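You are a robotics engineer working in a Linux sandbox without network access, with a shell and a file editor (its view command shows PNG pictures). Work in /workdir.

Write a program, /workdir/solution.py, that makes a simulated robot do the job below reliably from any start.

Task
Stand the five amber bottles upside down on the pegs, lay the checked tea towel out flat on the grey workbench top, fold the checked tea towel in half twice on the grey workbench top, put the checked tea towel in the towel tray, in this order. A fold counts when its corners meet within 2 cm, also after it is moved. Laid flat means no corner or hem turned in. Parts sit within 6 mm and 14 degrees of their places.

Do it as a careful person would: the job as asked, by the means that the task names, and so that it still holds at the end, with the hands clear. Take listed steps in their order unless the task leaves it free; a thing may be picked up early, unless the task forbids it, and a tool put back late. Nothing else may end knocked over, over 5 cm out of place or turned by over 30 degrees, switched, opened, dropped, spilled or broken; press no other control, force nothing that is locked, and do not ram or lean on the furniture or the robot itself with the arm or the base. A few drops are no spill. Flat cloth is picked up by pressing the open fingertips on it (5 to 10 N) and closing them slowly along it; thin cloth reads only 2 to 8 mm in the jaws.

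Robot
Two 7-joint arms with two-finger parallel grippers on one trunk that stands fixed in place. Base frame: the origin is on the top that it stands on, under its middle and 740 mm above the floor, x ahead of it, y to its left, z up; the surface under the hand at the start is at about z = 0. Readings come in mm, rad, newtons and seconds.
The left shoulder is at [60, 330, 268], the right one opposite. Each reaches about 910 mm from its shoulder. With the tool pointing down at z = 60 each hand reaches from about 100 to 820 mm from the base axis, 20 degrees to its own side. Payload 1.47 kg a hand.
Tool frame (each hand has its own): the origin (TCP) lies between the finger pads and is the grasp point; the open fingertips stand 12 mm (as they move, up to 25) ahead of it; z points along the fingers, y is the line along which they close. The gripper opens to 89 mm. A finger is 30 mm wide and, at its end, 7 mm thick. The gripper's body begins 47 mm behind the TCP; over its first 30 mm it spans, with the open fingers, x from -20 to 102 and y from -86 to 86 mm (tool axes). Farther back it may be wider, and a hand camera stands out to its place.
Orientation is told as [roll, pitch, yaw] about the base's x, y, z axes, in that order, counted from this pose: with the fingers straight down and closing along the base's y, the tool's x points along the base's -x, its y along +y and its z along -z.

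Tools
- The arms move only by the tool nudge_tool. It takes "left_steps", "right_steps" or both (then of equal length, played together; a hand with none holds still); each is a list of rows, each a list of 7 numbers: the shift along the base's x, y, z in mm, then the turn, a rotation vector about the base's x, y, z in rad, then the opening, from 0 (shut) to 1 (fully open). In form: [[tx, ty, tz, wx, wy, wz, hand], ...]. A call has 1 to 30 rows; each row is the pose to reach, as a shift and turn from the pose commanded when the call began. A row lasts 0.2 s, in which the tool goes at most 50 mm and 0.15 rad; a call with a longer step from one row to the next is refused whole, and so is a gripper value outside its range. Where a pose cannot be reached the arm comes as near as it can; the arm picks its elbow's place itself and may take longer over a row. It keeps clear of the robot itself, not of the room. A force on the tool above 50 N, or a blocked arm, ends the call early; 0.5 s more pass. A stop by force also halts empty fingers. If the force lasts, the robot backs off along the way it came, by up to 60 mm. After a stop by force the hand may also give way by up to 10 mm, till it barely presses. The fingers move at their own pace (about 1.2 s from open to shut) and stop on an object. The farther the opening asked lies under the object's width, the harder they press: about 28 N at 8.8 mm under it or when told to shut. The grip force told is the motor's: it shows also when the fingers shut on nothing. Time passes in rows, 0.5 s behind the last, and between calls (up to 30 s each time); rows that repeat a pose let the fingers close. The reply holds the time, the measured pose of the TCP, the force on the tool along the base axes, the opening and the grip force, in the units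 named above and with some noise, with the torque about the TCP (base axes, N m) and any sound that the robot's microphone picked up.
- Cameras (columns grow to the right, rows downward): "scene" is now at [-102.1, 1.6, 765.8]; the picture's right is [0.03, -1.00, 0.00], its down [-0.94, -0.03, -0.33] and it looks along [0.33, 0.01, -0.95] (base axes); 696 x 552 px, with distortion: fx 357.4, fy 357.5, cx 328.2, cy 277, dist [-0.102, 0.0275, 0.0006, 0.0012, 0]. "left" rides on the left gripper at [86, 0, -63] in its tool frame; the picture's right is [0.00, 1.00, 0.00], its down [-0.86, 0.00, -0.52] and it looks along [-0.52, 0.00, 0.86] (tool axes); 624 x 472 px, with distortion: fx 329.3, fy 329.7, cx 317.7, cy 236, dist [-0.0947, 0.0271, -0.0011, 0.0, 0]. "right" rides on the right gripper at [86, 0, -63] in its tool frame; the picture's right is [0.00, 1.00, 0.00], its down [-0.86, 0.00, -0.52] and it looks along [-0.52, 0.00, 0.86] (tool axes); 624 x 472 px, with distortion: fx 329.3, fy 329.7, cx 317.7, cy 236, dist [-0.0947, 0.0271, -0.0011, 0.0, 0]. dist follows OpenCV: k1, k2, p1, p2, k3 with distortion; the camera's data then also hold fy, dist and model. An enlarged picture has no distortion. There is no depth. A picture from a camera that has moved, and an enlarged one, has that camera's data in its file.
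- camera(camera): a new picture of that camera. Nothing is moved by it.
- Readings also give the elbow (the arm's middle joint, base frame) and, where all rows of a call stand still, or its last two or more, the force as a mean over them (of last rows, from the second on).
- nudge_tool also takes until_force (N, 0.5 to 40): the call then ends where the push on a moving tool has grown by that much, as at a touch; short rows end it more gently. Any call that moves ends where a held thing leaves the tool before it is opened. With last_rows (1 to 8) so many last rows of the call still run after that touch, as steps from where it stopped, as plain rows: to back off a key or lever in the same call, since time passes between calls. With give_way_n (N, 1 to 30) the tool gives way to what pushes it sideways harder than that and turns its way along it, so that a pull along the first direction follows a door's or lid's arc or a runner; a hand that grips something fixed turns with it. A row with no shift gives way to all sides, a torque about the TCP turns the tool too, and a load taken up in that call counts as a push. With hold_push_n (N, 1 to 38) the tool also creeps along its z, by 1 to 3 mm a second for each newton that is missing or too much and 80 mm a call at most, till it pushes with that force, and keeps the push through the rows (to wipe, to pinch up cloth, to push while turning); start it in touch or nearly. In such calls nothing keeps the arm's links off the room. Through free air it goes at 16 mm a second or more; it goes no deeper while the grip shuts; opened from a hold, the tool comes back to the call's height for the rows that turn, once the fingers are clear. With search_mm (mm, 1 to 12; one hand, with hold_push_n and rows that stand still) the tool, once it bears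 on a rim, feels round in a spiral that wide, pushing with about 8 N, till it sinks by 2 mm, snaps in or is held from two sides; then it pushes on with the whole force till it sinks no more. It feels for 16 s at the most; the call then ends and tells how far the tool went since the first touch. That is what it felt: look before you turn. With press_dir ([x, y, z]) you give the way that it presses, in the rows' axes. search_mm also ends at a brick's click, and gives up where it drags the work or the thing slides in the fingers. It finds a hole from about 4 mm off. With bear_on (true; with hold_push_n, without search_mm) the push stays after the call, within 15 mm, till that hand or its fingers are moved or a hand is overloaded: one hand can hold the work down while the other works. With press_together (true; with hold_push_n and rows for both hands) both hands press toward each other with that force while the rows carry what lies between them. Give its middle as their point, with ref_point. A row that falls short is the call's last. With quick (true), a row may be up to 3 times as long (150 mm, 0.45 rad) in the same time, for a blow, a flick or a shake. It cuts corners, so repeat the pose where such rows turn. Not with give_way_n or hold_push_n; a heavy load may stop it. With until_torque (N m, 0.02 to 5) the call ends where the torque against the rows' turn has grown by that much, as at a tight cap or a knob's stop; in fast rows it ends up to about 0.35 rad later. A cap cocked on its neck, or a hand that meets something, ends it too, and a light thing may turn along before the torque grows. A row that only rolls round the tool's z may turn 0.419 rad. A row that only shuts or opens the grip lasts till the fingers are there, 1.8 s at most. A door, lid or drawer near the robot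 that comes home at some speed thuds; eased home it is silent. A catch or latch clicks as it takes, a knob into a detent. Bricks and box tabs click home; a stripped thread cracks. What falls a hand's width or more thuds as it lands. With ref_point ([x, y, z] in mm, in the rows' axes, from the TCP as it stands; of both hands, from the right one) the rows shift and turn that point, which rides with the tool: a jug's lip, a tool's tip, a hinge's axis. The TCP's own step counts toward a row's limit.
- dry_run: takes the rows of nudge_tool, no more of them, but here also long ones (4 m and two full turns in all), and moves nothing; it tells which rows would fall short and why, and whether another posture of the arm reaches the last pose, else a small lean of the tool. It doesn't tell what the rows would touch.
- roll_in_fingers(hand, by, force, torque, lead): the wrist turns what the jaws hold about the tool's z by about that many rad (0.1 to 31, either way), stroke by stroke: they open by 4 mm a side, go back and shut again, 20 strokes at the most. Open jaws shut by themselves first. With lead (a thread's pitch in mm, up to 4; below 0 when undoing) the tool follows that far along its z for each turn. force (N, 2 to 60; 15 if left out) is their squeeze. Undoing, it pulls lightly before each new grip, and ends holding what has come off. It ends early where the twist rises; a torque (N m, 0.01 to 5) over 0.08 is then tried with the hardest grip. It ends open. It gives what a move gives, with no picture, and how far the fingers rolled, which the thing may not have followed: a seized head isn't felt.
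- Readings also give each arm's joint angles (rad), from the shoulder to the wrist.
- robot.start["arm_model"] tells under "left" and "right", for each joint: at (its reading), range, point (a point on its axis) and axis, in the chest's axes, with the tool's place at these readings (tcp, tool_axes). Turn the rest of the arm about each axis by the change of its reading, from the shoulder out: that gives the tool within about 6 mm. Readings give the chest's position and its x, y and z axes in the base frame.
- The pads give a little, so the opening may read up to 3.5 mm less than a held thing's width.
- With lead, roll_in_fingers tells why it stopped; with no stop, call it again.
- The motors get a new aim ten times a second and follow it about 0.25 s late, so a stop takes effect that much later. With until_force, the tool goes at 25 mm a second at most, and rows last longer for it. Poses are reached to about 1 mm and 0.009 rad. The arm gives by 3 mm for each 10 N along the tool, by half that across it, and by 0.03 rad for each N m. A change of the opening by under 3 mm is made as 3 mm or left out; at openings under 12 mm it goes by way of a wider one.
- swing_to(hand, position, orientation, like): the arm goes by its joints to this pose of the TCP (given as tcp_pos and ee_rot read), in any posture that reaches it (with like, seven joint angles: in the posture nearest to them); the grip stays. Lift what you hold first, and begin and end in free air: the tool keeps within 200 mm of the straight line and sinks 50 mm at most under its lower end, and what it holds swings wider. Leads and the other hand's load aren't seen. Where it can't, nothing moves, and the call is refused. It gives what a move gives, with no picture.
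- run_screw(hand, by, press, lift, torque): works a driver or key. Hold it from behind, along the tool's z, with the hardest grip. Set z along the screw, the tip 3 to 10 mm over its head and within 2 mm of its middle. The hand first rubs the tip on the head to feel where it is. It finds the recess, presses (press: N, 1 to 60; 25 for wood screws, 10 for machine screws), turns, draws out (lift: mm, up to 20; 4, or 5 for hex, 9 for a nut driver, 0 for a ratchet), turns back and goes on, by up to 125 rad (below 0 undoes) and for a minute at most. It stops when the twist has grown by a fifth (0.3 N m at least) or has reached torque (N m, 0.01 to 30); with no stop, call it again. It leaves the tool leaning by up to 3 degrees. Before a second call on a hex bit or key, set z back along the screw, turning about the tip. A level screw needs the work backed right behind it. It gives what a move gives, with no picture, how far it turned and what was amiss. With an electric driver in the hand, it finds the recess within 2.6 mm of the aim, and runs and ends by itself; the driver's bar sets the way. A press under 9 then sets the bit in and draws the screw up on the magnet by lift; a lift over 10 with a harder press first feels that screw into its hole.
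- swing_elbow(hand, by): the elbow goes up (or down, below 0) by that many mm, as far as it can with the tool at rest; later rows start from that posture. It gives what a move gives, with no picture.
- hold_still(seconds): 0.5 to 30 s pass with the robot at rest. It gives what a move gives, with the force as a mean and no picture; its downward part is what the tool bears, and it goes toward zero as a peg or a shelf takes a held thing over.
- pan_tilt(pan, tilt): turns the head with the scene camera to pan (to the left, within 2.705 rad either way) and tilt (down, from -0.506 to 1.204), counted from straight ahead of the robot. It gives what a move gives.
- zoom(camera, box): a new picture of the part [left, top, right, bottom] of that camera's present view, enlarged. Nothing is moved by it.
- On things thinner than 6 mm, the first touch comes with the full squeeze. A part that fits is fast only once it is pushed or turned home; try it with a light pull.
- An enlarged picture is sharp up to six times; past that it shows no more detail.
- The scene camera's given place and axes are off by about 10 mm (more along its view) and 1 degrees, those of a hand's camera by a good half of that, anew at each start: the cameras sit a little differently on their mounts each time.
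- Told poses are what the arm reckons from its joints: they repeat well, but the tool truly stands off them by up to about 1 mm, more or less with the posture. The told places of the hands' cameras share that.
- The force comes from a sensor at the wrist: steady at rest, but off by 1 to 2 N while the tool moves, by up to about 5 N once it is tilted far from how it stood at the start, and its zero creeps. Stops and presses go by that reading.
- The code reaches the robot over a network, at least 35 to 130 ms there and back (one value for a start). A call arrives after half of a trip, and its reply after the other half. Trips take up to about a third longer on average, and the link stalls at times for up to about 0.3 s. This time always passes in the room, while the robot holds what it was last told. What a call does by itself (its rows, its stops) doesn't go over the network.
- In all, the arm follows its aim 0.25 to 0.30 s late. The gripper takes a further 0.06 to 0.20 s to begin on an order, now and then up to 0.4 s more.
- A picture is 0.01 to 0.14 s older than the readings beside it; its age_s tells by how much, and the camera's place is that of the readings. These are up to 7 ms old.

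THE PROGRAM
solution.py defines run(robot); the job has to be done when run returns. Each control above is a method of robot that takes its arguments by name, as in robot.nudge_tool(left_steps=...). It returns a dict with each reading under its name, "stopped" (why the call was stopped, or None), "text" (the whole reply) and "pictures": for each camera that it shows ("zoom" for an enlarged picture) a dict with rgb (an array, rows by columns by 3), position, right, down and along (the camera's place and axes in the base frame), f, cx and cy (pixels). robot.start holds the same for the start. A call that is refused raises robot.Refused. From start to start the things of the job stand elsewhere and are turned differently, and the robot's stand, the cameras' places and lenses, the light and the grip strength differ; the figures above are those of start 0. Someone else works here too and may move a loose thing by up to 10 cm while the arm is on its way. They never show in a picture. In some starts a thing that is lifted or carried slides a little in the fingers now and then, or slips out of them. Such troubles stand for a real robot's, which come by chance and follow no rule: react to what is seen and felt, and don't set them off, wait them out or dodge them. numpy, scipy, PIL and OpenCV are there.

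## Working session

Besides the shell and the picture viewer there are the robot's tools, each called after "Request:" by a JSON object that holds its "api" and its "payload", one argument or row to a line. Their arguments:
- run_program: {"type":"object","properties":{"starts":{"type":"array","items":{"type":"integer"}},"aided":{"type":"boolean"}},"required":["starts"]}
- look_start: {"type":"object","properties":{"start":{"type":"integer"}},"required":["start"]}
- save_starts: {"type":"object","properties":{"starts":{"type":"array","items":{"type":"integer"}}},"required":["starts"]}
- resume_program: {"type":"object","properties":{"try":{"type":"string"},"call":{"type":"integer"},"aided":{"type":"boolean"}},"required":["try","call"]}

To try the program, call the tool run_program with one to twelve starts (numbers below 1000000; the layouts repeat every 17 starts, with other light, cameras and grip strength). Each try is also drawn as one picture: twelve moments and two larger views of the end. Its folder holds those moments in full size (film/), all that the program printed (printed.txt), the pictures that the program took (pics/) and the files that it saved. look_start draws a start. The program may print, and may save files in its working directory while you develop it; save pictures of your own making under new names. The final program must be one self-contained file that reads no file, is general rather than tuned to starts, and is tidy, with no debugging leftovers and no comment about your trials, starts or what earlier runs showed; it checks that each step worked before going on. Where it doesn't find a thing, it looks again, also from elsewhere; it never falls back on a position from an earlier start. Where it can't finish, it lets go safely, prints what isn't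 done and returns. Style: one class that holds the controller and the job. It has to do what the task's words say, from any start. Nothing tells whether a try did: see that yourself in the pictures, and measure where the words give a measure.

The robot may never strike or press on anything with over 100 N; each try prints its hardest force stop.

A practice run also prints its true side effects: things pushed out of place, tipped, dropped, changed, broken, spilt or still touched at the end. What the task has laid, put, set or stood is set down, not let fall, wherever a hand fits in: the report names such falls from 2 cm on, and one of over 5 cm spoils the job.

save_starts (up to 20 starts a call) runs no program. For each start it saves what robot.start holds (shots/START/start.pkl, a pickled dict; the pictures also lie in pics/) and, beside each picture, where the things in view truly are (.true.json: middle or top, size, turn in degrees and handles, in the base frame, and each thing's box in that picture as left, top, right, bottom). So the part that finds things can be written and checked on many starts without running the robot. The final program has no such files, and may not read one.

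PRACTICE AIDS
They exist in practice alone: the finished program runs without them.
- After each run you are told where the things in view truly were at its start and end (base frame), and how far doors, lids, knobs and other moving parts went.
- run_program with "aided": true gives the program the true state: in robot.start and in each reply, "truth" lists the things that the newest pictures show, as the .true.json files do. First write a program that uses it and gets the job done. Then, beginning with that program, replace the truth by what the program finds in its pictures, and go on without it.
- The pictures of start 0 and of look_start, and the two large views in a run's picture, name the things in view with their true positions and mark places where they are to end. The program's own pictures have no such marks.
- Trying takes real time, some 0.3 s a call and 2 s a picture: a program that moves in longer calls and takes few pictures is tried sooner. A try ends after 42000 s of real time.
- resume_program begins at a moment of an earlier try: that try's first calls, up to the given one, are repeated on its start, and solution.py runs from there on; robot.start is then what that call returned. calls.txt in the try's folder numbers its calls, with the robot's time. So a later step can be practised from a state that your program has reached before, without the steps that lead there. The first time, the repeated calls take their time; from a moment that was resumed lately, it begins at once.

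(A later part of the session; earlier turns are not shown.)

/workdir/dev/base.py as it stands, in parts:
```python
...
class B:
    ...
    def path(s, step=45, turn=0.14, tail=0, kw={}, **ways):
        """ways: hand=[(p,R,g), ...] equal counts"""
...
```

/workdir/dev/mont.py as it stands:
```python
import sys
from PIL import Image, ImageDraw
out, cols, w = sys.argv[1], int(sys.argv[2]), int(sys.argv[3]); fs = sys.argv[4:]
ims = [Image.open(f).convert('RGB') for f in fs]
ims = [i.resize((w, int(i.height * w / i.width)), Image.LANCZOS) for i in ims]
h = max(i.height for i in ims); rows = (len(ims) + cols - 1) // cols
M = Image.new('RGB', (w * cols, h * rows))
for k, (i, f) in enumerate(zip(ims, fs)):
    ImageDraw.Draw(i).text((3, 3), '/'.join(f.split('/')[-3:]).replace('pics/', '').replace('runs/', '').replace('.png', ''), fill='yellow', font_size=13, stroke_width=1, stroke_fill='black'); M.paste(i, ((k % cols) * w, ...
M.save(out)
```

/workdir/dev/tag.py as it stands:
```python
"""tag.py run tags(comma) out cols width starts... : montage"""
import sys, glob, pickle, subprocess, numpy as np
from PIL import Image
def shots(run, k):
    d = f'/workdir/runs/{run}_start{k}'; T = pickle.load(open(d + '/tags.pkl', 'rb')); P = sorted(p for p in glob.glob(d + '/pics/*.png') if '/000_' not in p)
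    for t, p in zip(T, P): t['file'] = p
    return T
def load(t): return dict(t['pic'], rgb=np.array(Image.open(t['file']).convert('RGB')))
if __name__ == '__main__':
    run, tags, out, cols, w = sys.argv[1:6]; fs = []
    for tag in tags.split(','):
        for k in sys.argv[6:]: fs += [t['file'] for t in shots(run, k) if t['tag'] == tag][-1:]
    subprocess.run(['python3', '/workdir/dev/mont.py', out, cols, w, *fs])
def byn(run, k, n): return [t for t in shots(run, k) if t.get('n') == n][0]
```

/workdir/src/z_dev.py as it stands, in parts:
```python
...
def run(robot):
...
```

View /tmp/a.png

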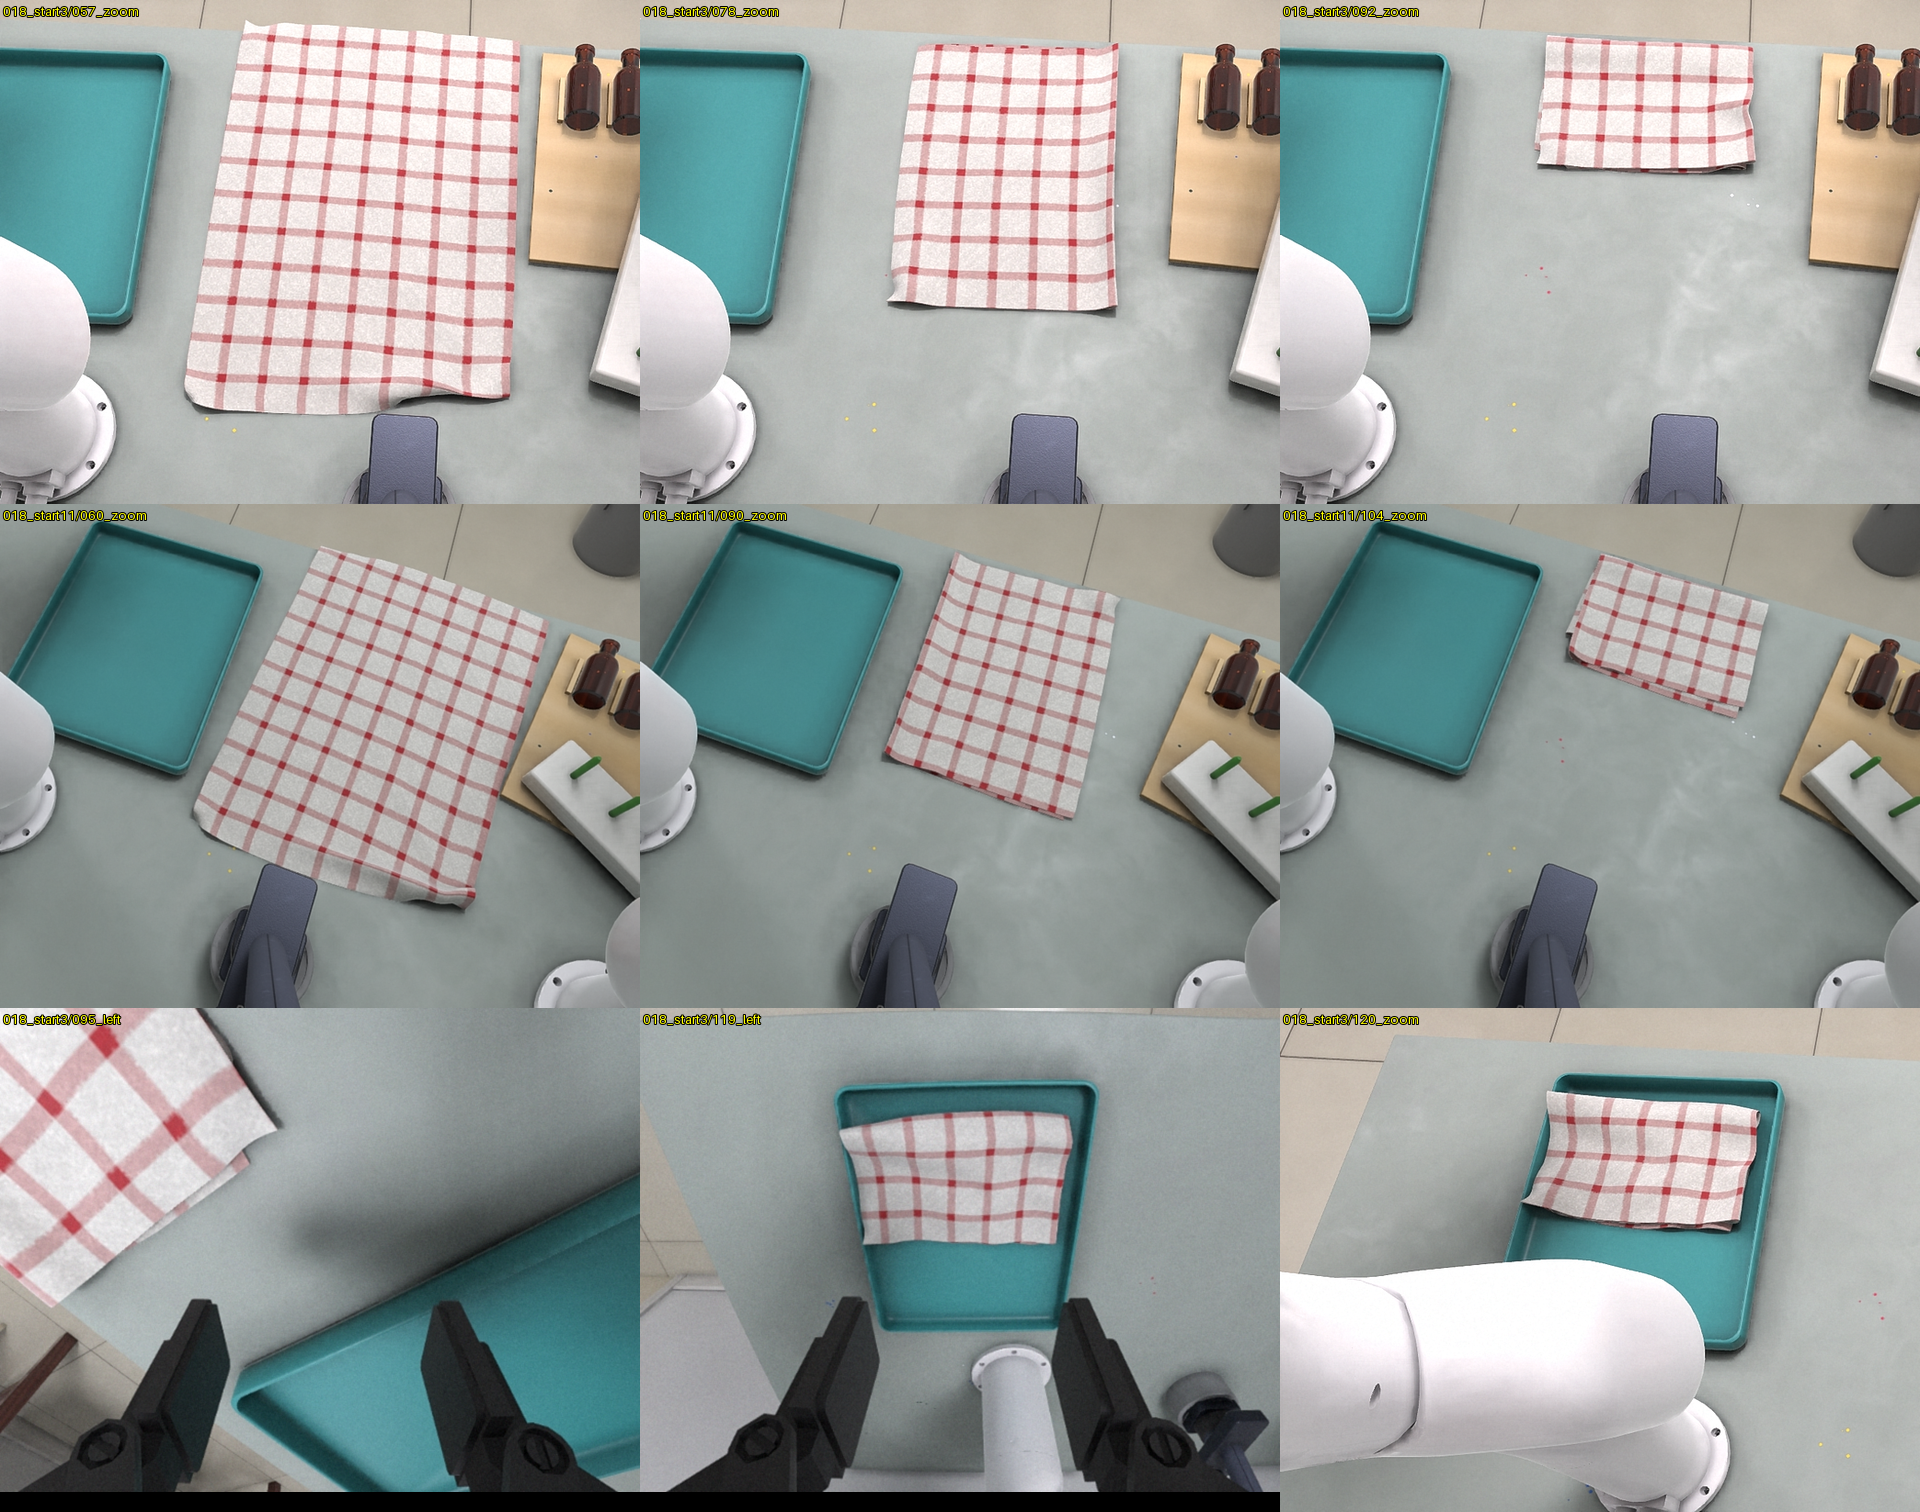

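```bash
cd /workdir && cat dev/e10.py | cut -c1-260; for k in $(ls -d runs/013_start* | sed 's/.*start//'); do echo == $k; grep -h -i "fold\|variant\|tray\|hang\|stack" runs/013_start$k/log.txt | grep -v "^#" | cut -c1-170; done | head -120
```

```text
def box(b, pts):
    c = b.r.start['pictures']['scene']; d = np.array(pts, float) - c['position']; uv = np.c_[c['cx'] + c['f'] * (d @ c['right']) / (d @ c['along']), c['cy'] + c['f'] * (d @ c['down']) / (d @ c['along'])]
    return [int(v) for v in (*np.maximum(uv.min(0), 0), *np.minimum(uv.max(0), [695, 551]))]
def survey(b, yc):
    r = np.array(b.thing('rack')['centre'][:2]); B = np.mean([t['centre'][:2] for t in b.truth if 'bottle' in t['name']], 0); c = (r * .6 + B * .4)
    b.move(left=at('left', [440, 330, 320], .8, 1), right=at('right', [430, -90 + min(0, yc), 330], 1.4, 1))
    b.cam('scene', 'scene'); b.zoom('scene', box(b, [[x, B[1] + y, z] for x in (120, 540) for y in (-190, 190) for z in (0, 90)]), 'bottles')
    b.zoom('scene', box(b, [[x, B[1] + 400 + y, 0] for x in (120, 420) for y in (-190, 190)]), 'heap')
    for y in (1.4, PI, 4.9):
        b.move(right=at('right', [*(c + vec(y + PI) * 45 + [20, 0]), 250], y, 1), tail=1); b.cam('right', 'hand%.0f' % y)
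def pair(b, pts, a, s, yaw, step=25, tail=0):
    """both hands side by side; the line from right to left has angle a + 90 degrees"""
    return b.path(step=step, tail=tail, **{h: [at(h, [*(np.array(q[:2]) + SG[h] * vec(a + PI / 2) * s / 2), q[2]], yaw[h] + a) for q in pts] for h in HH})
def job(b):
    k = b.start_no(); yc = b.yc = YC[k]; 
    i = [13, 9, 5, 3, 2, 7, 12, 0, 1, 8, 11, 14].index(k)
    survey(b, yc); b.cam('scene')
    w3, out3 = [(54, 2), (72, 2), (64, -14), (56, -24)][i % 4]; b.say('w3', w3, out3)
    s = to_short_side(b, yc, w3, out3)
    if s > 290: return
    both(b, [(570, 330), (400, 160, .2), (300, 110, .3), (200, 80, .2), (145, 50, .1)], yc, s, .45)
    opening(b, HH, 60)
    b.path(**{h: [at(h, [380, yc + SG[h] * 150, 250], SG[h] * .6, None), at(h, [470, yc + SG[h] * 270, 320], SG[h] * 1.6, None)] for h in HH})
    b.shot('flat'); c = b.corners()
    far = sorted(np.argsort(-c[:, 0])[:2], key=lambda j: -c[j][1]); near = sorted(np.argsort(c[:, 0])[:2], key=lambda j: -c[j][1])
    if np.linalg.norm(c[far[0]] - c[far[1]]) < 280 or c[far][:, 0].min() < 400: return
    ey = unit(c[far[0]][:2] - c[far[1]][:2]); ex = unit(np.array([ey[1], -ey[0]]) + unit(c[far, :2].sum(0) - c[near, :2].sum(0))); ey = np.array([-ex[1], ex[0]]); a0 = ang(ex)
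    m = c[far, :2].mean(0) - ex * 225; w = [44, 36, 50][i % 3]; b.say('w1', w)
    F = 'right' if yc > 0 else 'left'; N = other(F); turn = -SG[F] * PI / 2; Y = PI - turn; s = 264
    sg = -SG[F]
    for h in HH: swing(b, h, [400, yc + SG[h] * 200, 260], Y)
    pinch(b, high=150, **{h: (m + SG[h] * ey * s / 2, a0 + Y, w, [0, 0]) for h in HH})
    pair(b, [(*m, 150), (370, yc, 262)], 0, s, dict(left=Y, right=Y), 30)
    def turned(t, y, z): return {h: at(h, np.array([370, y, z]) + SG[h] * s / 2 * np.r_[vec(t + PI / 2), 0], Y + t, 0, (.12 if h == F else .05) * abs(t / turn)) for h in HH}
    W = [turned(turn * f, yc - sg * 115 * f ** 2, 262) for f in (.25, .5, .75, 1)]
    b.path(step=40, tail=2, **{h: [q[h] for q in W] for h in HH}); b.shot('hang1', True)
    W = [turned(turn, yc - sg * 113, 238), turned(turn, yc - sg * 75, 212), turned(turn, yc + sg * 20, 120), turned(turn, yc + sg * 105, 36)]
    b.path(step=25, **{h: [q[h] for q in W] for h in HH})
    opening(b, HH, 56)
    b.move(**{F: at(F, [500, yc + SG[F] * 130, 270], PI, None), N: at(N, [330, yc + SG[N] * 170, 250], PI, None)})
    Q = -sg * PI / 2
    for h in (F, N): swing(b, h, [470, yc + SG[h] * 270, 320], Q)
    b.shot('fold1'); c = b.corners()
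    if np.ptp(c[:, 1]) > 90: return
    o = np.argsort(c[:, 0]); A = c[o[:2], :2].mean(0); Bf = c[o[2:], :2].mean(0); ex = unit(Bf - A); ey = np.array([-ex[1], ex[0]]) * sg; a0 = ang(ex); m = (A + Bf) / 2
    V = ['A', 'C', 'B', 'D', 'E', 'C', 'A', 'B', 'C', 'A', 'D', 'E'][i]; b.say('fold2', V); YY = dict(left=Q, right=Q); ym = yc + 5
    if V in 'ABE':
        w = 84 if V != 'E' else 56; P = {N: (m + ey * 206, a0 + Q, w, [0, 0]), F: (m + ey * 18, a0 + Q, w, [0, 0])}; s = 188
        if V == 'E':
            P[F] = (m + ey * 19 - ex * 8, a0 + PI, 44, [0, 0]); YY[F] = PI; s = 180; P[N] = (m + ey * 212, a0 + Q, w, [0, 0])
        pinch(b, high=150, f=dict(A=4, B=14, E=7)[V], n=dict(A=1, B=8, E=3)[V], **P); b.cam(F, 'p2'); b.tw('p2')
        c0 = m + ey * 112
        pair(b, [(*c0, 110), (310, ym, 180)], 0, s, YY, 25, 1); b.shot('hang2', True)
        pair(b, [(315, ym, 160), (365, ym, 135), (490, ym, 38)], 0, s, YY, 20)
        opening(b, HH, 66)
    else:
        w = 52; P = {N: (Bf + ey * 206 - ex * (w / 2 - 3), a0 + Q, w, [0, 0])}; s = 186
        if V == 'D': P[F] = (Bf + ey * 14 - ex * (w / 2 - 3), a0 + Q, w, [0, 0])
        else: P[F] = (Bf + vec(a0 + sg * PI * .75) * (w / 2 - 2), a0 + Q * 1.5, w, [0, 0]); YY[F] = Q * 1.5; s = 178
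        pinch(b, high=150, **P); b.cam(F, 'p2'); b.tw('p2')
        pair(b, [(450, ym, 170), (470, ym, 310)], 0, s, YY, 30, 2)
        pair(b, [(465, ym, 285), (420, ym, 255), (325, ym, 165)], 0, s, YY, 22)
        b.shot('half'); c = b.corners(); T = c[o[:2], :2].mean(0); tip = c[o[2:], :2].mean(0); p = b.pose(F)[0][:2]
        goal = T - (tip - p) - (np.array([18., -18 * sg]) if V == 'C' else np.array([22., 0])); goal = goal + [0, sg * s / 2]
        pair(b, [(goal[0] - 25, goal[1], 70), (*goal, 33)], 0, s, YY, 20)
        b.cam(F, 'over'); b.tw('over')
        opening(b, HH, 66)
    park(b, yc); b.shot('fold2'); c = b.corners(); o = c[:, :2].mean(0)
    b.zoom('scene', box(b, [[o[0] + x, o[1] + y, 0] for x in (-90, 90) for y in (-70, 110)]), 'stack')
    if np.linalg.norm(c[:, :2] - o, axis=1).max() > 70: return
    b.cam('scene'); T = b.thing('tray', 'top'); t = np.array(T['top'][:2]); ta = np.radians(T['yaw'] - 90)
    K = ['spine', 'side'][[0, 1, 1, 0, 1, 0, 1, 0, 1, 0, 1, 0][i]]; b.say('carry', K); d = 1 if V in 'ABE' else -1; YY = dict(left=Q, right=Q)
    if K == 'spine': e = o[0] + d * 152; w = 76
    else: d = -d; e = d * (d * c[:, 0]).max(); w = 64
    x = e - d * (w / 2 - 8); s = 188
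    pinch(b, high=150, **{F: ([x, o[1] + sg * 16], Q, w, [0, 0]), N: ([x, o[1] + sg * (16 + s)], Q, w, [0, 0])}); b.say('held', b.last['left_gripper_width'], b.last['right_gripper_width'])
    u = vec(ta) * d
    pair(b, [(x - d * 30, o[1] + sg * 110, 110), (x - d * 70, o[1] + sg * 110, 195)], 0, s, YY, 25)
    def over(pts, step, tail=0): b.path(step=step, tail=tail, **{h: [(np.r_[t + u * a + SG[h] * vec(ta + PI / 2) * s / 2, z], lean(Q + ta, *dict(left=([-1, 0], np.interp(t[0] + u[0] * a, [210, 300, 380], [.6, .3, .1])), right=([0.1, 1], np.interp(t[1], [230, 4
    over([(-90, 195)], 35, 2); b.shot('hang3', True)
    over([(-90, 160), (-50, 130), (65, 42)], 20)
    opening(b, HH, 60)
    b.move(right=at('right', [430, -100, 300], Q, None), left=at('left', [420, 560, 250], Q, None))
    swing(b, 'left', [330, 640, 200], PI)
    b.yc = t[1]; b.shot('tray')
== 0
== 1
fold2 C
== 11
== 12
fold2 A
== 13
fold2 A
== 14
fold2 E
== 2
fold2 E
== 3
== 5
fold2 B
== 7
fold2 C
== 8
fold2 A
== 9
fold2 C
```

```bash
cd /workdir && ls runs | tr '\n' ' '; cat dev/e11.py | cut -c1-240; grep -v "^#" runs/016_*/log.txt | cut -c1-200 | head -40
```

```text
002_start0 003_start2 004_start13 004_start2 005_start13 005_start3 005_start5 005_start9 006_start13 007_start12 007_start13 007_start15 007_start2 007_start3 007_start5 007_start7 007_start9 008_start13 008_start2 008_start3 008_start5 008_start7 008_start9 009_start13 009_start2 009_start3 009_start5 009_start7 009_start9 010_start0 010_start10 010_start12 010_start13 010_start15 010_start16 010_start2 010_start3 010_start4 010_start5 010_start7 010_start9 011_start0 011_start10 011_start12 011_start13 011_start15 011_start16 011_start2 011_start3 011_start4 011_start5 011_start7 011_start9 012_start0 012_start1 012_start11 012_start12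 012_start13 012_start14 012_start2 012_start3 012_start5 012_start7 012_start8 012_start9 013_start0 013_start1 013_start11 013_start12 013_start13 013_start14 013_start2 013_start3 013_start5 013_start7 013_start8 013_start9 014_start1 014_start10 014_start12 014_start13 015_start1 015_start10 015_start12 015_start13 015_start3 015_start4 016_start8 017_start0 017_start1 017_start11 017_start12 017_start13 017_start14 017_start2 017_start3 017_start5 017_start7 017_start8 017_start9 018_start0 018_start1 018_start11 018_start12 018_start13 018_start14 018_start2 018_start3 018_start5 018_start7 018_start8 018_start9 def pair(b, pts, a, s, yaw, step=25, tail=0):
    return b.path(step=step, tail=tail, **{h: [at(h, [*(np.array(q[:2]) + SG[h] * vec(a + PI / 2) * s / 2), q[2]], yaw[h] + a) for q in pts] for h in HH})
def peek(b, h, c, tag, yaw=None):
    yaw = PI if yaw is None else yaw
    b.move(tail=1, **{h: at(h, [c[0] + 40, c[1], 110], yaw, 1)}); b.cam(h, tag); b.tw(tag)
def spread(b, h, tip, out, w0=44, w1=84, f=4, inset=12):
    u = vec(out); p = tip[:2] - u * (inset + w0 / 2 + 3.5); y = pick_yaw(h, p, u)
    b.path(tail=1, **{h: [at(h, [*p, 100], y, w0 / 88.8), ([*p, lead(w0) + 6], ori(y), None)]})
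    n = 6; ws = np.linspace(w0, w1, n + 1)[1:]
    b.rows(kw=dict(hold_push_n=f), **{h: [[0, 0, 0, 0, 0, 0, w0 / 88.8]] * 6 + [[*(u * (w - w0) / 2), lead(w) - lead(w0), 0, 0, 0, w / 88.8] for w in [*ws, w1, w1]]})
    b.path(**{h: [up(b, h, 70)]})
def job(b):
    b.yc = yc = -47; b.shot('flat', True); c = b.corners()
    peek(b, 'left', c[3], 'before')
    for i in range(2):
        spread(b, 'left', b.corners()[3], 3 * PI / 4 - .05)
        peek(b, 'left', c[3], 'spread')
    b.path(left=[at('left', [440, 250, 300], PI, 1)]); b.shot('flat2', True)
```

```bash
cd /workdir && for k in 12 13 8 5 14 2 1 7 9; do echo == $k; grep -v "^#" runs/013_start$k/log.txt | grep -E "^ *(w1|w3|fold2|carry|held|T |TW|tw|flat|fold|hang|p2|half|over|tray)" | cut -c1-170 | tail -16; done | head -150; head -30 runs/013_start12/log.txt | cut -c1-200; ls runs/016_start8; tail -30 runs/016_start8/log.txt | cut -c1-200
```

```text
== 12
w3 64 -14
w1 44
fold2 A
carry side
held 6.4 4.0
== 13
w3 54 2
w1 44
fold2 A
carry spine
held 9.1 12.3
== 8
w3 72 2
w1 44
fold2 A
carry spine
held 12.0 12.5
== 5
w3 64 -14
w1 50
fold2 B
carry side
held 12.8 8.5
== 14
w3 56 -24
w1 50
fold2 E
== 2
w3 54 2
w1 36
fold2 E
== 1
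w3 54 2
w1 50
fold2 C
== 7
w3 72 2
w1 50
fold2 C
== 9
w3 72 2
w1 36
fold2 C
#1 30 rows t=6.6 real 22  {'l': ([430.0, 301.4, 321.7], [0.0, 0.0, 0.686], [0.1, 0.0, 0.3], 88.8, [17.8, 411.1, 551.2], [0.775, -0.447, -0.559, 2.129, -0.236, 1.403, -2.155]), 'r': ([427.4, -107.9, 32
#2 5 rows t=8.2 real 8  {'l': ([440.3, 330.0, 319.5], [0.0, 0.002, 0.798], [-0.3, 0.2, 0.0], 88.8, [20.1, 406.2, 552.9], [0.735, -0.421, -0.599, 2.108, -0.236, 1.393, -2.124]), 'r': ([430.5, -89.8, 33
#6 8 rows t=10.7 real 8  {'r': ([416.0, -366.9, 249.4], [-0.002, 0.002, 1.4], [0.9, 0.6, -0.5], 88.8, [-6.1, -403.0, 549.0], [0.546, -0.473, -0.56, 2.358, -0.264, 1.203, 1.876])}
#8 14 rows t=14.2 real 12  {'r': ([469.1, -321.6, 250.7], [0.007, 0.002, -3.138], [0.2, 0.2, -0.2], 88.8, [55.9, -406.8, 555.1], [0.977, -0.344, -0.857, 2.196, -0.284, 1.19, 0.257])}
#10 14 rows t=17.7 real 11  {'r': ([415.4, -279.0, 249.8], [-0.002, -0.003, -1.386], [0.4, 0.4, -0.3], 88.8, [51.9, -501.9, 511.0], [1.283, -0.71, -0.913, 2.325, -0.56, 1.344, -1.108])}
w3 64 -14
#13 swing t=19.5 [439.9, 330.2, 300.1] [0.023, -0.333, -0.021, 2.169, -0.005, 1.309, -2.339] [14.0, 331.9, 562.0]
#14 swing t=21.4 [330.1, -100.0, 280.0] [0.707, -0.419, -0.002, 2.299, -0.002, 1.26, -1.969] [6.0, -376.1, 557.0]
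#15 9 rows t=23.8 real 17  {'r': ([295.9, -5.2, 23.4], [0.003, 0.005, -0.477], [0.2, 0.3, 0.2], 70.1, [130.8, -248.9, 546.1], [0.782, 0.194, 0.15, 2.505, -0.054, 0.445, -1.686])}
#16 8 rows t=28.0 real 58  {'r': ([297.6, -2.5, 28.5], [0.01, 0.004, -0.473], [1.2, 1.9, 6.7], 6.7, [129.2, -250.8, 546.8], [0.778, 0.183, 0.155, 2.499, -0.054, 0.452, -1.688])}
#17 4 rows t=29.6 real 21  {'r': ([293.8, 17.0, 195.1], [0.0, 0.002, -0.473], [0.1, 0.5, -0.6], 2.4, [61.0, -313.8, 565.0], [0.77, -0.134, 0.201, 2.285, 0.035, 0.99, -1.719])}
#18 14 rows t=33.0 real 58  {'r': ([270.1, 124.9, 560.5], [0.533, 0.25, -0.834], [0.0, -0.1, -1.1], 2.4, [35.8, -330.0, 565.1], [0.749, -0.227, 0.312, 1.536, 0.108, 1.241, -1.169])}
#19 14 rows t=36.6 real 45  {'r': ([560.2, -74.7, 289.5], [-0.003, 0.003, -0.897], [0.4, 0.3, -0.5], 2.4, [182.1, -271.0, 533.0], [0.429, 0.297, 0.051, 1.487, -0.014, 1.363, -1.765])}
#20 t=37 tip ([[559, -72, 270], [451, 35, 1], [356, 158, 1], [485, -26, 9]], 0.26, 286.0, '') w 88.8 2.4
#21 5 rows t=39.2 real 30  {'l': ([373.0, 140.0, 220.8], [-0.002, -0.005, 0.724], [0.0, 0.0, 0.5], 54.1, [2.8, 329.1, 559.9], [0.243, -0.358, 0.281, 2.407, 0.105, 1.079, -1.96])}
#22 7 rows t=41.2 real 25  {'l': ([372.3, 139.1, 25.6], [-0.002, 0.004, 0.714], [-0.2, 0.1, 0.7], 54.1, [134.0, 296.1, 554.0], [0.23, 0.101, 0.305, 2.628, -0.065, 0.415, -1.833])}
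#23 8 rows t=45.3 real 48  {'l': ([373.9, 137.8, 27.4], [-0.012, -0.002, 0.717], [1.3, -0.9, 5.9], 2.4, [132.8, 297.0, 554.8], [0.23, 0.098, 0.307, 2.63, -0.068, 0.407, -1.827])}
#24 11 rows t=48.9 real 42  {'l': ([417.1, 254.9, 395.6], [0.014, 0.004, 0.4], [0.2, 0.1, -0.2], 1.9, [9.7, 339.1, 560.9], [0.192, -0.347, 0.016, 1.906, -0.003, 1.592, -2.534]), 'r': ([420.5, -145.0, 
#25 14 rows t=52.2 real 37 stopped in row 11 (left hand): the force on the tool changed by as much as was asked; the commanded pose now lies on the row's line, as far along as the tool go {'l': ([416.
span 508
#26 t=52 diag ([[419, -198, 382], [411, 136, 176], [419, 311, 370], [398, -20, 161]], 0.22, 397.0, '') w 2.4 2.9
#27 19 rows t=56.7 real 60  {'l': ([489.8, 388.9, 94.5], [0.0, 0.004, 0.686], [-0.2, -2.0, 0.3], 1.9, [139.9, 334.1, 554.9], [0.108, 0.096, -0.244, 2.353, 0.038, 0.7, -2.621]), 'r': ([490.1, -108.1, 9
#28 t=57 laid ([[488, -108, 77], [313, 205, 1], [491, 391, 71], [300, 71, 1]], 0.49, 92.0, '') w 1.9 2.9
side 270
#29 9 rows t=60.0 real 43  {'l': ([490.1, 388.8, 286.0], [-0.002, 0.002, 0.686], [-0.1, -0.3, 0.1], 53.1, [66.9, 341.1, 564.9], [0.108, -0.152, -0.229, 2.035, -0.033, 1.257, -2.564])}
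#30 t=60 freed ([[488, -108, 77], [322, 200, 1], [539, 372, -22], [292, 63, 1]], 0.55, 92.0, '') w 53.1 2.4
#31 9 rows t=63.3 real 37  {'l': ([338.4, 67.5, 220.1], [0.0, 0.0, 1.642], [-0.1, -0.2, 0.2], 64.0, [12.9, 323.0, 561.9], [0.311, -0.307, 0.412, 2.353, 0.138, 1.077, -0.86])}
#32 7 rows t=65.4 real 23  {'l': ([337.8, 65.7, 24.3], [0.002, 0.0, 1.64], [-0.3, 0.0, 0.3], 64.0, [143.0, 281.0, 549.1], [0.305, 0.162, 0.431, 2.564, -0.157, 0.435, -0.627])}
#33 8 rows t=73.8 real 116  {'l': ([339.1, 64.9, 27.0], [0.002, 0.002, 1.642], [-0.5, 0.7, 7.1], 3.5, [142.1, 280.9, 549.9], [0.304, 0.157, 0.435, 2.559, -0.148, 0.445, -0.632])}
#34 15 rows t=78.2 real 67  {'l': ([538.7, 163.0, 437.1], [-0.033, -0.037, 0.452], [-0.2, -0.2, 0.0], 3.5, [148.1, 304.0, 551.0], [0.204, 0.138, 0.152, 1.281, -0.024, 1.674, -2.34]), 'r': ([540.3, -52
calls.txt
film
film.png
log.txt
pics
printed.txt
solution.py
tags.pkl
#1 t=92 flat ([[90, -182, 1], [516, -204, 1], [534, 107, 6], [113, 93, 1]], 0.97, 15.0, '') w 60.0 60.5
#2 13 rows t=95.9 real 12 stopped in row 12 (left hand): the arm was blocked (upper arm on something outside); the commanded pose is now the measured one {'l': ([210.3, 116.9, 147.3], [0.014, -0.084, 
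#3 t=96 before ([[90, -182, 1], [516, -204, 1], [534, 107, 6], [113, 93, 1]], 0.97, 15.0, '') w 88.8 60.5
#4 19 rows t=100.5 real 16  {'l': ([138.5, 65.4, 30.3], [0.004, 0.002, 0.736], [-0.3, -0.3, 0.1], 44.0, [15.2, 317.0, 561.9], [0.614, -0.229, 0.775, 2.92, 0.408, 0.417, -1.407])}
#5 14 rows t=104.0 real 30  {'l': ([125.3, 79.8, 15.0], [-0.005, 0.001, 0.736], [0.2, -1.4, 4.0], 84.5, [18.8, 314.0, 562.0], [0.66, -0.201, 0.794, 2.981, 0.456, 0.328, -1.395])}
#6 2 rows t=105.2 real 9  {'l': ([124.4, 80.8, 83.8], [-0.002, 0.001, 0.737], [-0.2, -0.1, -0.1], 83.5, [-51.0, 395.1, 536.2], [0.778, -0.578, 0.649, 2.943, 0.51, 0.744, -1.45])}
#7 19 rows t=110.2 real 15 stopped in row 18 (left hand): the arm was blocked (upper arm on something outside); the commanded pose is now the measured one {'l': ([147.3, 91.4, 105.9], [0.015, -0.086, 
#8 t=110 spread ([[70, -162, 2], [495, -193, 1], [521, 118, 7], [77, 129, 1]], 0.99, 15.0, '') w 88.8 60.5
#9 19 rows t=114.8 real 15  {'l': ([102.6, 101.4, 30.0], [0.005, -0.003, 0.738], [0.0, -0.2, 0.1], 43.5, [-10.0, 366.9, 555.0], [0.908, -0.386, 0.663, 3.054, 0.546, 0.464, -1.37])}
#10 14 rows t=119.0 real 35  {'l': ([89.0, 115.3, 14.8], [0.003, -0.002, 0.733], [-0.4, 0.5, 5.9], 85.2, [8.1, 363.0, 559.0], [1.052, -0.333, 0.585, 3.112, 0.539, 0.363, -1.307])}
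#11 2 rows t=120.0 real 8  {'l': ([88.9, 116.2, 83.2], [-0.002, 0.002, 0.733], [0.1, -0.2, -0.3], 84.0, [-37.8, 471.0, 511.0], [1.103, -0.768, 0.464, 3.081, 0.44, 0.822, -1.267])}
#12 19 rows t=124.5 real 14  {'l': ([153.2, 93.1, 110.2], [0.004, -0.087, -3.136], [-0.4, -0.3, -0.2], 88.8, [-111.0, 363.9, 509.0], [0.412, -0.742, 0.784, 2.868, 0.691, 1.019, 0.618])}
#13 t=124 spread ([[67, -159, 1], [490, -188, 1], [514, 123, 7], [60, 147, 1]], 0.99, 15.0, '') w 88.8 60.5
#14 9 rows t=127.8 real 11  {'l': ([439.0, 248.3, 299.8], [-0.004, -0.002, 3.14], [-0.3, -0.3, -0.3], 88.8, [18.1, 311.9, 561.9], [-0.091, -0.319, 0.264, 2.147, 0.08, 1.309, 0.138])}
#15 t=128 flat2 ([[67, -159, 1], [490, -188, 1], [514, 123, 7], [60, 147, 1]], 0.99, 15.0, '') w 88.8 60.5
```

```bash
cd /workdir && for k in 12 13 8 5 14 2 1 7 9; do echo == $k; grep -E "^#[0-9]+ t=[0-9]+ (flat|hang|fold|p2|half|over|tray)|^(w3|w1|fold2|carry)" runs/013_start$k/log.txt | cut -c1-130 | sed 's/^#[0-9]* t=[0-9]* //'; done
```

```text
== 12
w3 64 -14
flat ([[105, -83, 2], [536, -43, 5], [508, 265, 8], [96, 214, 1]], 0.97, 21.0, '') w 60.5 60.0
w1 44
hang1 ([[524, -62, 33], [517, -50, 27], [209, -50, 27], [222, -58, 32]], 0.07, 253.0, '') w 2.9 2.9
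fold1 ([[524, -48, 1], [519, -43, 1], [206, -43, 1], [219, -43, 7]], 0.51, 17.0, '') w 56.3 56.0
fold2 A
p2 ([[488, -49, 2], [486, -47, 1], [244, -49, 1], [262, -49, 6]], 0.4, 38.0, '') w 4.8 4.8
hang2 ([[315, -49, 30], [307, -47, 27], [305, -57, 25], [300, -61, 51]], 0.06, 185.0, '') w 4.8 4.8
fold2 ([[388, -61, 2], [375, -53, 1], [370, -62, 1], [390, -65, 7]], 0.27, 25.0, '') w 66.4 65.6
carry side
hang3 ([[415, 418, 5], [374, 453, 27], [454, 291, 165], [454, 280, 190]], 0.15, 206.0, '') w 5.1 3.5
tray ([[376, 361, 5], [335, 399, 5], [296, 276, 5], [275, 271, 21]], 0.23, 41.0, '') w 60.0 59.5
== 13
w3 54 2
flat ([[107, -77, 1], [544, -56, 2], [534, 255, 1], [102, 221, 1]], 0.99, 16.0, '') w 59.7 60.0
w1 44
hang1 ([[524, -48, 32], [519, -32, 31], [209, -46, 28], [226, -45, 36]], 0.07, 255.0, '') w 2.9 2.5
fold1 ([[526, -35, 1], [520, -22, 1], [206, -28, 3], [223, -25, 3]], 0.51, 15.0, '') w 55.7 55.7
fold2 A
p2 ([[494, -32, 1], [492, -24, 1], [238, -29, 3], [255, -25, 4]], 0.41, 33.0, '') w 10.4 4.4
hang2 ([[312, -35, 28], [306, -22, 11], [299, -39, 10], [299, -35, 37]], 0.06, 182.0, '') w 10.1 4.4
fold2 ([[397, -45, 2], [354, -23, 1], [350, -40, 3], [372, -36, 4]], 0.29, 21.0, '') w 65.5 65.5
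carry spine
hang3 ([[297, 333, 96], [296, 352, 68], [287, 348, 67], [279, 351, 91]], 0.09, 213.0, '') w 5.5 11.6
tray ([[339, 314, 9], [303, 328, 5], [301, 318, 8], [326, 325, 8]], 0.26, 32.0, '') w 60.0 60.4
== 8
w3 72 2
flat ([[90, -182, 1], [516, -204, 1], [534, 107, 6], [113, 93, 1]], 0.97, 15.0, '') w 60.0 60.5
w1 44
hang1 ([[212, 64, 33], [216, 60, 26], [527, 64, 26], [506, 68, 40]], 0.07, 254.0, '') w 2.8 2.5
fold1 ([[210, 55, 1], [214, 50, 1], [528, 52, 2], [507, 54, 4]], 0.51, 15.0, '') w 56.5 56.0
fold2 A
p2 ([[244, 56, 1], [247, 52, 1], [505, 51, 1], [477, 49, 6]], 0.41, 36.0, '') w 4.5 4.0
hang2 ([[302, 64, 30], [307, 65, 29], [338, 44, 3], [319, 63, 40]], 0.07, 183.0, '') w 4.5 4.0
fold2 ([[372, 70, 3], [372, 67, 4], [343, 53, 1], [397, 67, 10]], 0.27, 22.0, '') w 66.0 66.0
carry spine
hang3 ([[195, 406, 88], [200, 404, 85], [212, 388, 52], [202, 400, 82]], 0.08, 206.0, '') w 11.2 12.0
tray ([[286, 403, 9], [284, 399, 11], [252, 387, 5], [294, 386, 9]], 0.27, 29.0, '') w 60.5 60.0
== 5
w3 64 -14
flat ([[105, -84, 3], [530, -62, 2], [520, 231, 1], [90, 212, 1]], 0.95, 18.0, '') w 60.5 59.5
w1 50
hang1 ([[525, -63, 38], [520, -50, 30], [211, -62, 25], [221, -57, 33]], 0.08, 253.0, '') w 2.8 2.5
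fold1 ([[525, -43, 2], [521, -46, 1], [206, -47, 2], [218, -42, 3]], 0.5, 14.0, '') w 55.5 56.5
fold2 B
p2 ([[493, -41, 2], [489, -44, 1], [249, -50, 2], [257, -43, 3]], 0.39, 36.0, '') w 91.5 91.2
hang2 ([[483, -46, 2], [482, -49, 1], [244, -45, 2], [258, -39, 3]], 0.38, 37.0, '') w 4.8 7.5
fold2 ([[433, -59, 2], [425, -60, 1], [374, -57, 4], [387, -50, 6]], 0.24, 26.0, '') w 66.0 65.5
carry side
hang3 ([[420, 406, 22], [412, 412, 24], [423, 258, 171], [433, 261, 210]], 0.1, 210.0, '') w 12.0 3.2
tray ([[370, 397, 5], [352, 399, 5], [238, 271, 7], [238, 275, 8]], 0.22, 33.0, '') w 60.0 60.5
== 14
w3 56 -24
flat ([[85, -178, 1], [508, -203, 3], [532, 107, 1], [112, 103, 1]], 0.97, 20.0, '') w 60.3 59.7
w1 50
hang1 ([[212, 73, 33], [218, 69, 27], [528, 74, 27], [511, 86, 40]], 0.06, 255.0, '') w 2.4 2.4
fold1 ([[210, 66, 1], [215, 63, 1], [528, 64, 4], [509, 60, 3]], 0.52, 16.0, '') w 56.1 56.1
fold2 E
p2 ([[219, 57, 2], [223, 55, 1], [516, 63, 2], [499, 57, 3]], 0.45, 17.0, '') w 6.3 3.6
hang2 ([[236, 82, 51], [237, 23, 1], [382, 33, 2], [331, 84, 45]], 0.17, 168.0, '') w 2.4 3.6
fold2 ([[353, 86, 1], [294, 23, 1], [407, 34, 1], [415, 99, 11]], 0.31, 29.0, '') w 66.0 66.0
== 2
w3 54 2
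flat ([[105, -74, 1], [524, -84, 3], [536, 224, 4], [99, 220, 1]], 0.97, 23.0, '') w 60.5 59.6
w1 36
hang1 ([[525, -35, 30], [517, -30, 27], [211, -39, 26], [225, -40, 38]], 0.07, 254.0, '') w 2.7 2.7
fold1 ([[527, -30, 1], [519, -20, 1], [210, -26, 1], [223, -21, 9]], 0.52, 18.0, '') w 56.5 55.6
fold2 E
p2 ([[513, -27, 1], [499, -20, 1], [215, -22, 1], [231, -18, 5]], 0.44, 22.0, '') w 4.4 3.6
hang2 ([[338, -52, 37], [427, 78, 1], [226, 5, 1], [283, -43, 59]], 0.22, 167.0, '') w 4.4 2.7
fold2 ([[421, -72, 13], [462, 73, 1], [276, 25, 1], [364, -35, 1]], 0.32, 35.0, '') w 65.9 66.4
== 1
w3 54 2
flat ([[70, -210, 1], [516, -233, 10], [549, 65, 3], [106, 86, 1]], 0.98, 11.0, '') w 60.3 60.3
w1 50
hang1 ([[205, 41, 30], [210, 38, 29], [521, 52, 25], [507, 59, 35]], 0.07, 253.0, '') w 2.9 2.9
fold1 ([[202, 38, 1], [208, 31, 1], [521, 38, 1], [509, 36, 6]], 0.51, 17.0, '') w 55.7 55.7
fold2 C
p2 ([[220, 36, 1], [225, 28, 1], [510, 25, 1], [496, 17, 3]], 0.47, 25.0, '') w 4.1 4.3
half ([[417, 72, 14], [423, -19, 1], [387, -185, 27], [324, 33, 141]], 0.25, 164.0, '') w 3.5 4.1
over ([[426, 79, 12], [430, -18, 1], [346, -147, 25], [377, 114, 28]], 0.25, 40.0, '') w 3.5 4.1
fold2 ([[425, 80, 12], [431, -17, 1], [368, -153, 18], [369, 125, 18]], 0.27, 42.0, '') w 66.4 65.5
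== 7
w3 72 2
flat ([[106, -77, 1], [529, -68, 2], [527, 239, 1], [105, 204, 1]], 0.96, 21.0, '') w 60.0 60.4
w1 50
hang1 ([[525, -36, 35], [515, -27, 32], [208, -52, 28], [227, -49, 37]], 0.07, 255.0, '') w 2.4 2.4
fold1 ([[525, -41, 1], [516, -32, 1], [201, -33, 4], [226, -28, 11]], 0.5, 17.0, '') w 55.6 56.4
fold2 C
p2 ([[507, -17, 1], [506, -17, 1], [214, -29, 4], [239, -24, 11]], 0.48, 21.0, '') w 9.2 4.8
half ([[331, -19, 126], [398, 167, 24], [430, 13, 3], [453, -30, 1]], 0.27, 159.0, '') w 5.2 2.0
over ([[388, -81, 1], [378, 138, 19], [438, 12, 1], [466, -32, 3]], 0.25, 48.0, '') w 5.2 2.4
fold2 ([[391, -91, 1], [379, 134, 19], [442, 12, 2], [470, -31, 2]], 0.28, 42.0, '') w 65.6 65.6
== 9
w3 72 2
flat ([[114, -81, 1], [541, -39, 1], [516, 273, 6], [105, 195, 1]], 0.98, 18.0, '') w 59.5 59.5
w1 36
hang1 ([[379, -15, 1], [380, 25, 1], [215, 70, 30], [208, 67, 51]], 0.14, 252.0, '') w 2.8 0.0
fold1 ([[396, 1, 1], [375, 33, 1], [224, -38, 24], [228, -32, 36]], 0.21, 46.0, '') w 56.0 55.6
fold2 C
p2 ([[390, 6, 1], [373, 33, 1], [231, -39, 24], [234, -32, 36]], 0.2, 46.0, '') w 34.3 33.9
half ([[397, 1, 1], [375, 32, 1], [229, -41, 25], [233, -34, 36]], 0.2, 46.0, '') w 0.0 0.0
over ([[397, 1, 1], [375, 32, 1], [229, -41, 25], [233, -34, 36]], 0.2, 46.0, '') w 0.0 0.0
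fold2 ([[397, 1, 1], [375, 32, 1], [229, -41, 25], [233, -34, 36]], 0.2, 46.0, '') w 66.5 65.5
```

```bash
cd /workdir && python3 - <<'E'
import sys; sys.path.insert(0,'dev')
from tag import *
import subprocess
fs=[]
for k in (12,13,8,5,1,7,9,14,2):
    T=shots('013',k); print(k,[t['tag'] for t in T][8:])
    fs+=[t['file'] for t in T if t['tag']=='stack'][-1:]
subprocess.run(['python3','dev/mont.py','/tmp/a.png','3','620',*fs])
E
```

```text
12 ['diag', 'laid', 'freed', 'short', 'flat', 'hang1', 'fold1', 'p2', 'hang2', 'fold2', 'stack', '', 'hang3', 'tray']
13 ['diag', 'laid', 'freed', 'short', 'flat', 'hang1', 'fold1', 'p2', 'hang2', 'fold2', 'stack', '', 'hang3', 'tray']
8 ['diag', 'laid', 'freed', 'short', 'flat', 'hang1', 'fold1', 'p2', 'hang2', 'fold2', 'stack', '', 'hang3', 'tray']
5 ['diag', 'laid', 'freed', 'short', 'flat', 'hang1', 'fold1', 'p2', 'hang2', 'fold2', 'stack', '', 'hang3', 'tray']
1 ['diag', 'laid', 'laid', 'laid', 'freed', 'short', 'flat', 'hang1', 'fold1', 'p2', 'half', 'over', 'fold2', 'stack']
7 ['diag', 'laid', 'laid', 'freed', 'short', 'flat', 'hang1', 'fold1', 'p2', 'half', 'over', 'fold2', 'stack']
9 ['diag', 'laid', 'laid', 'freed', 'short', 'flat', 'hang1', 'fold1', 'p2', 'half', 'over', 'fold2', 'stack']
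14 ['diag', 'laid', 'freed', 'short', 'flat', 'hang1', 'fold1', 'p2', 'hang2', 'fold2', 'stack']
2 ['diag', 'laid', 'laid', 'laid', 'freed', 'short', 'flat', 'hang1', 'fold1', 'p2', 'hang2', 'fold2', 'stack']
```

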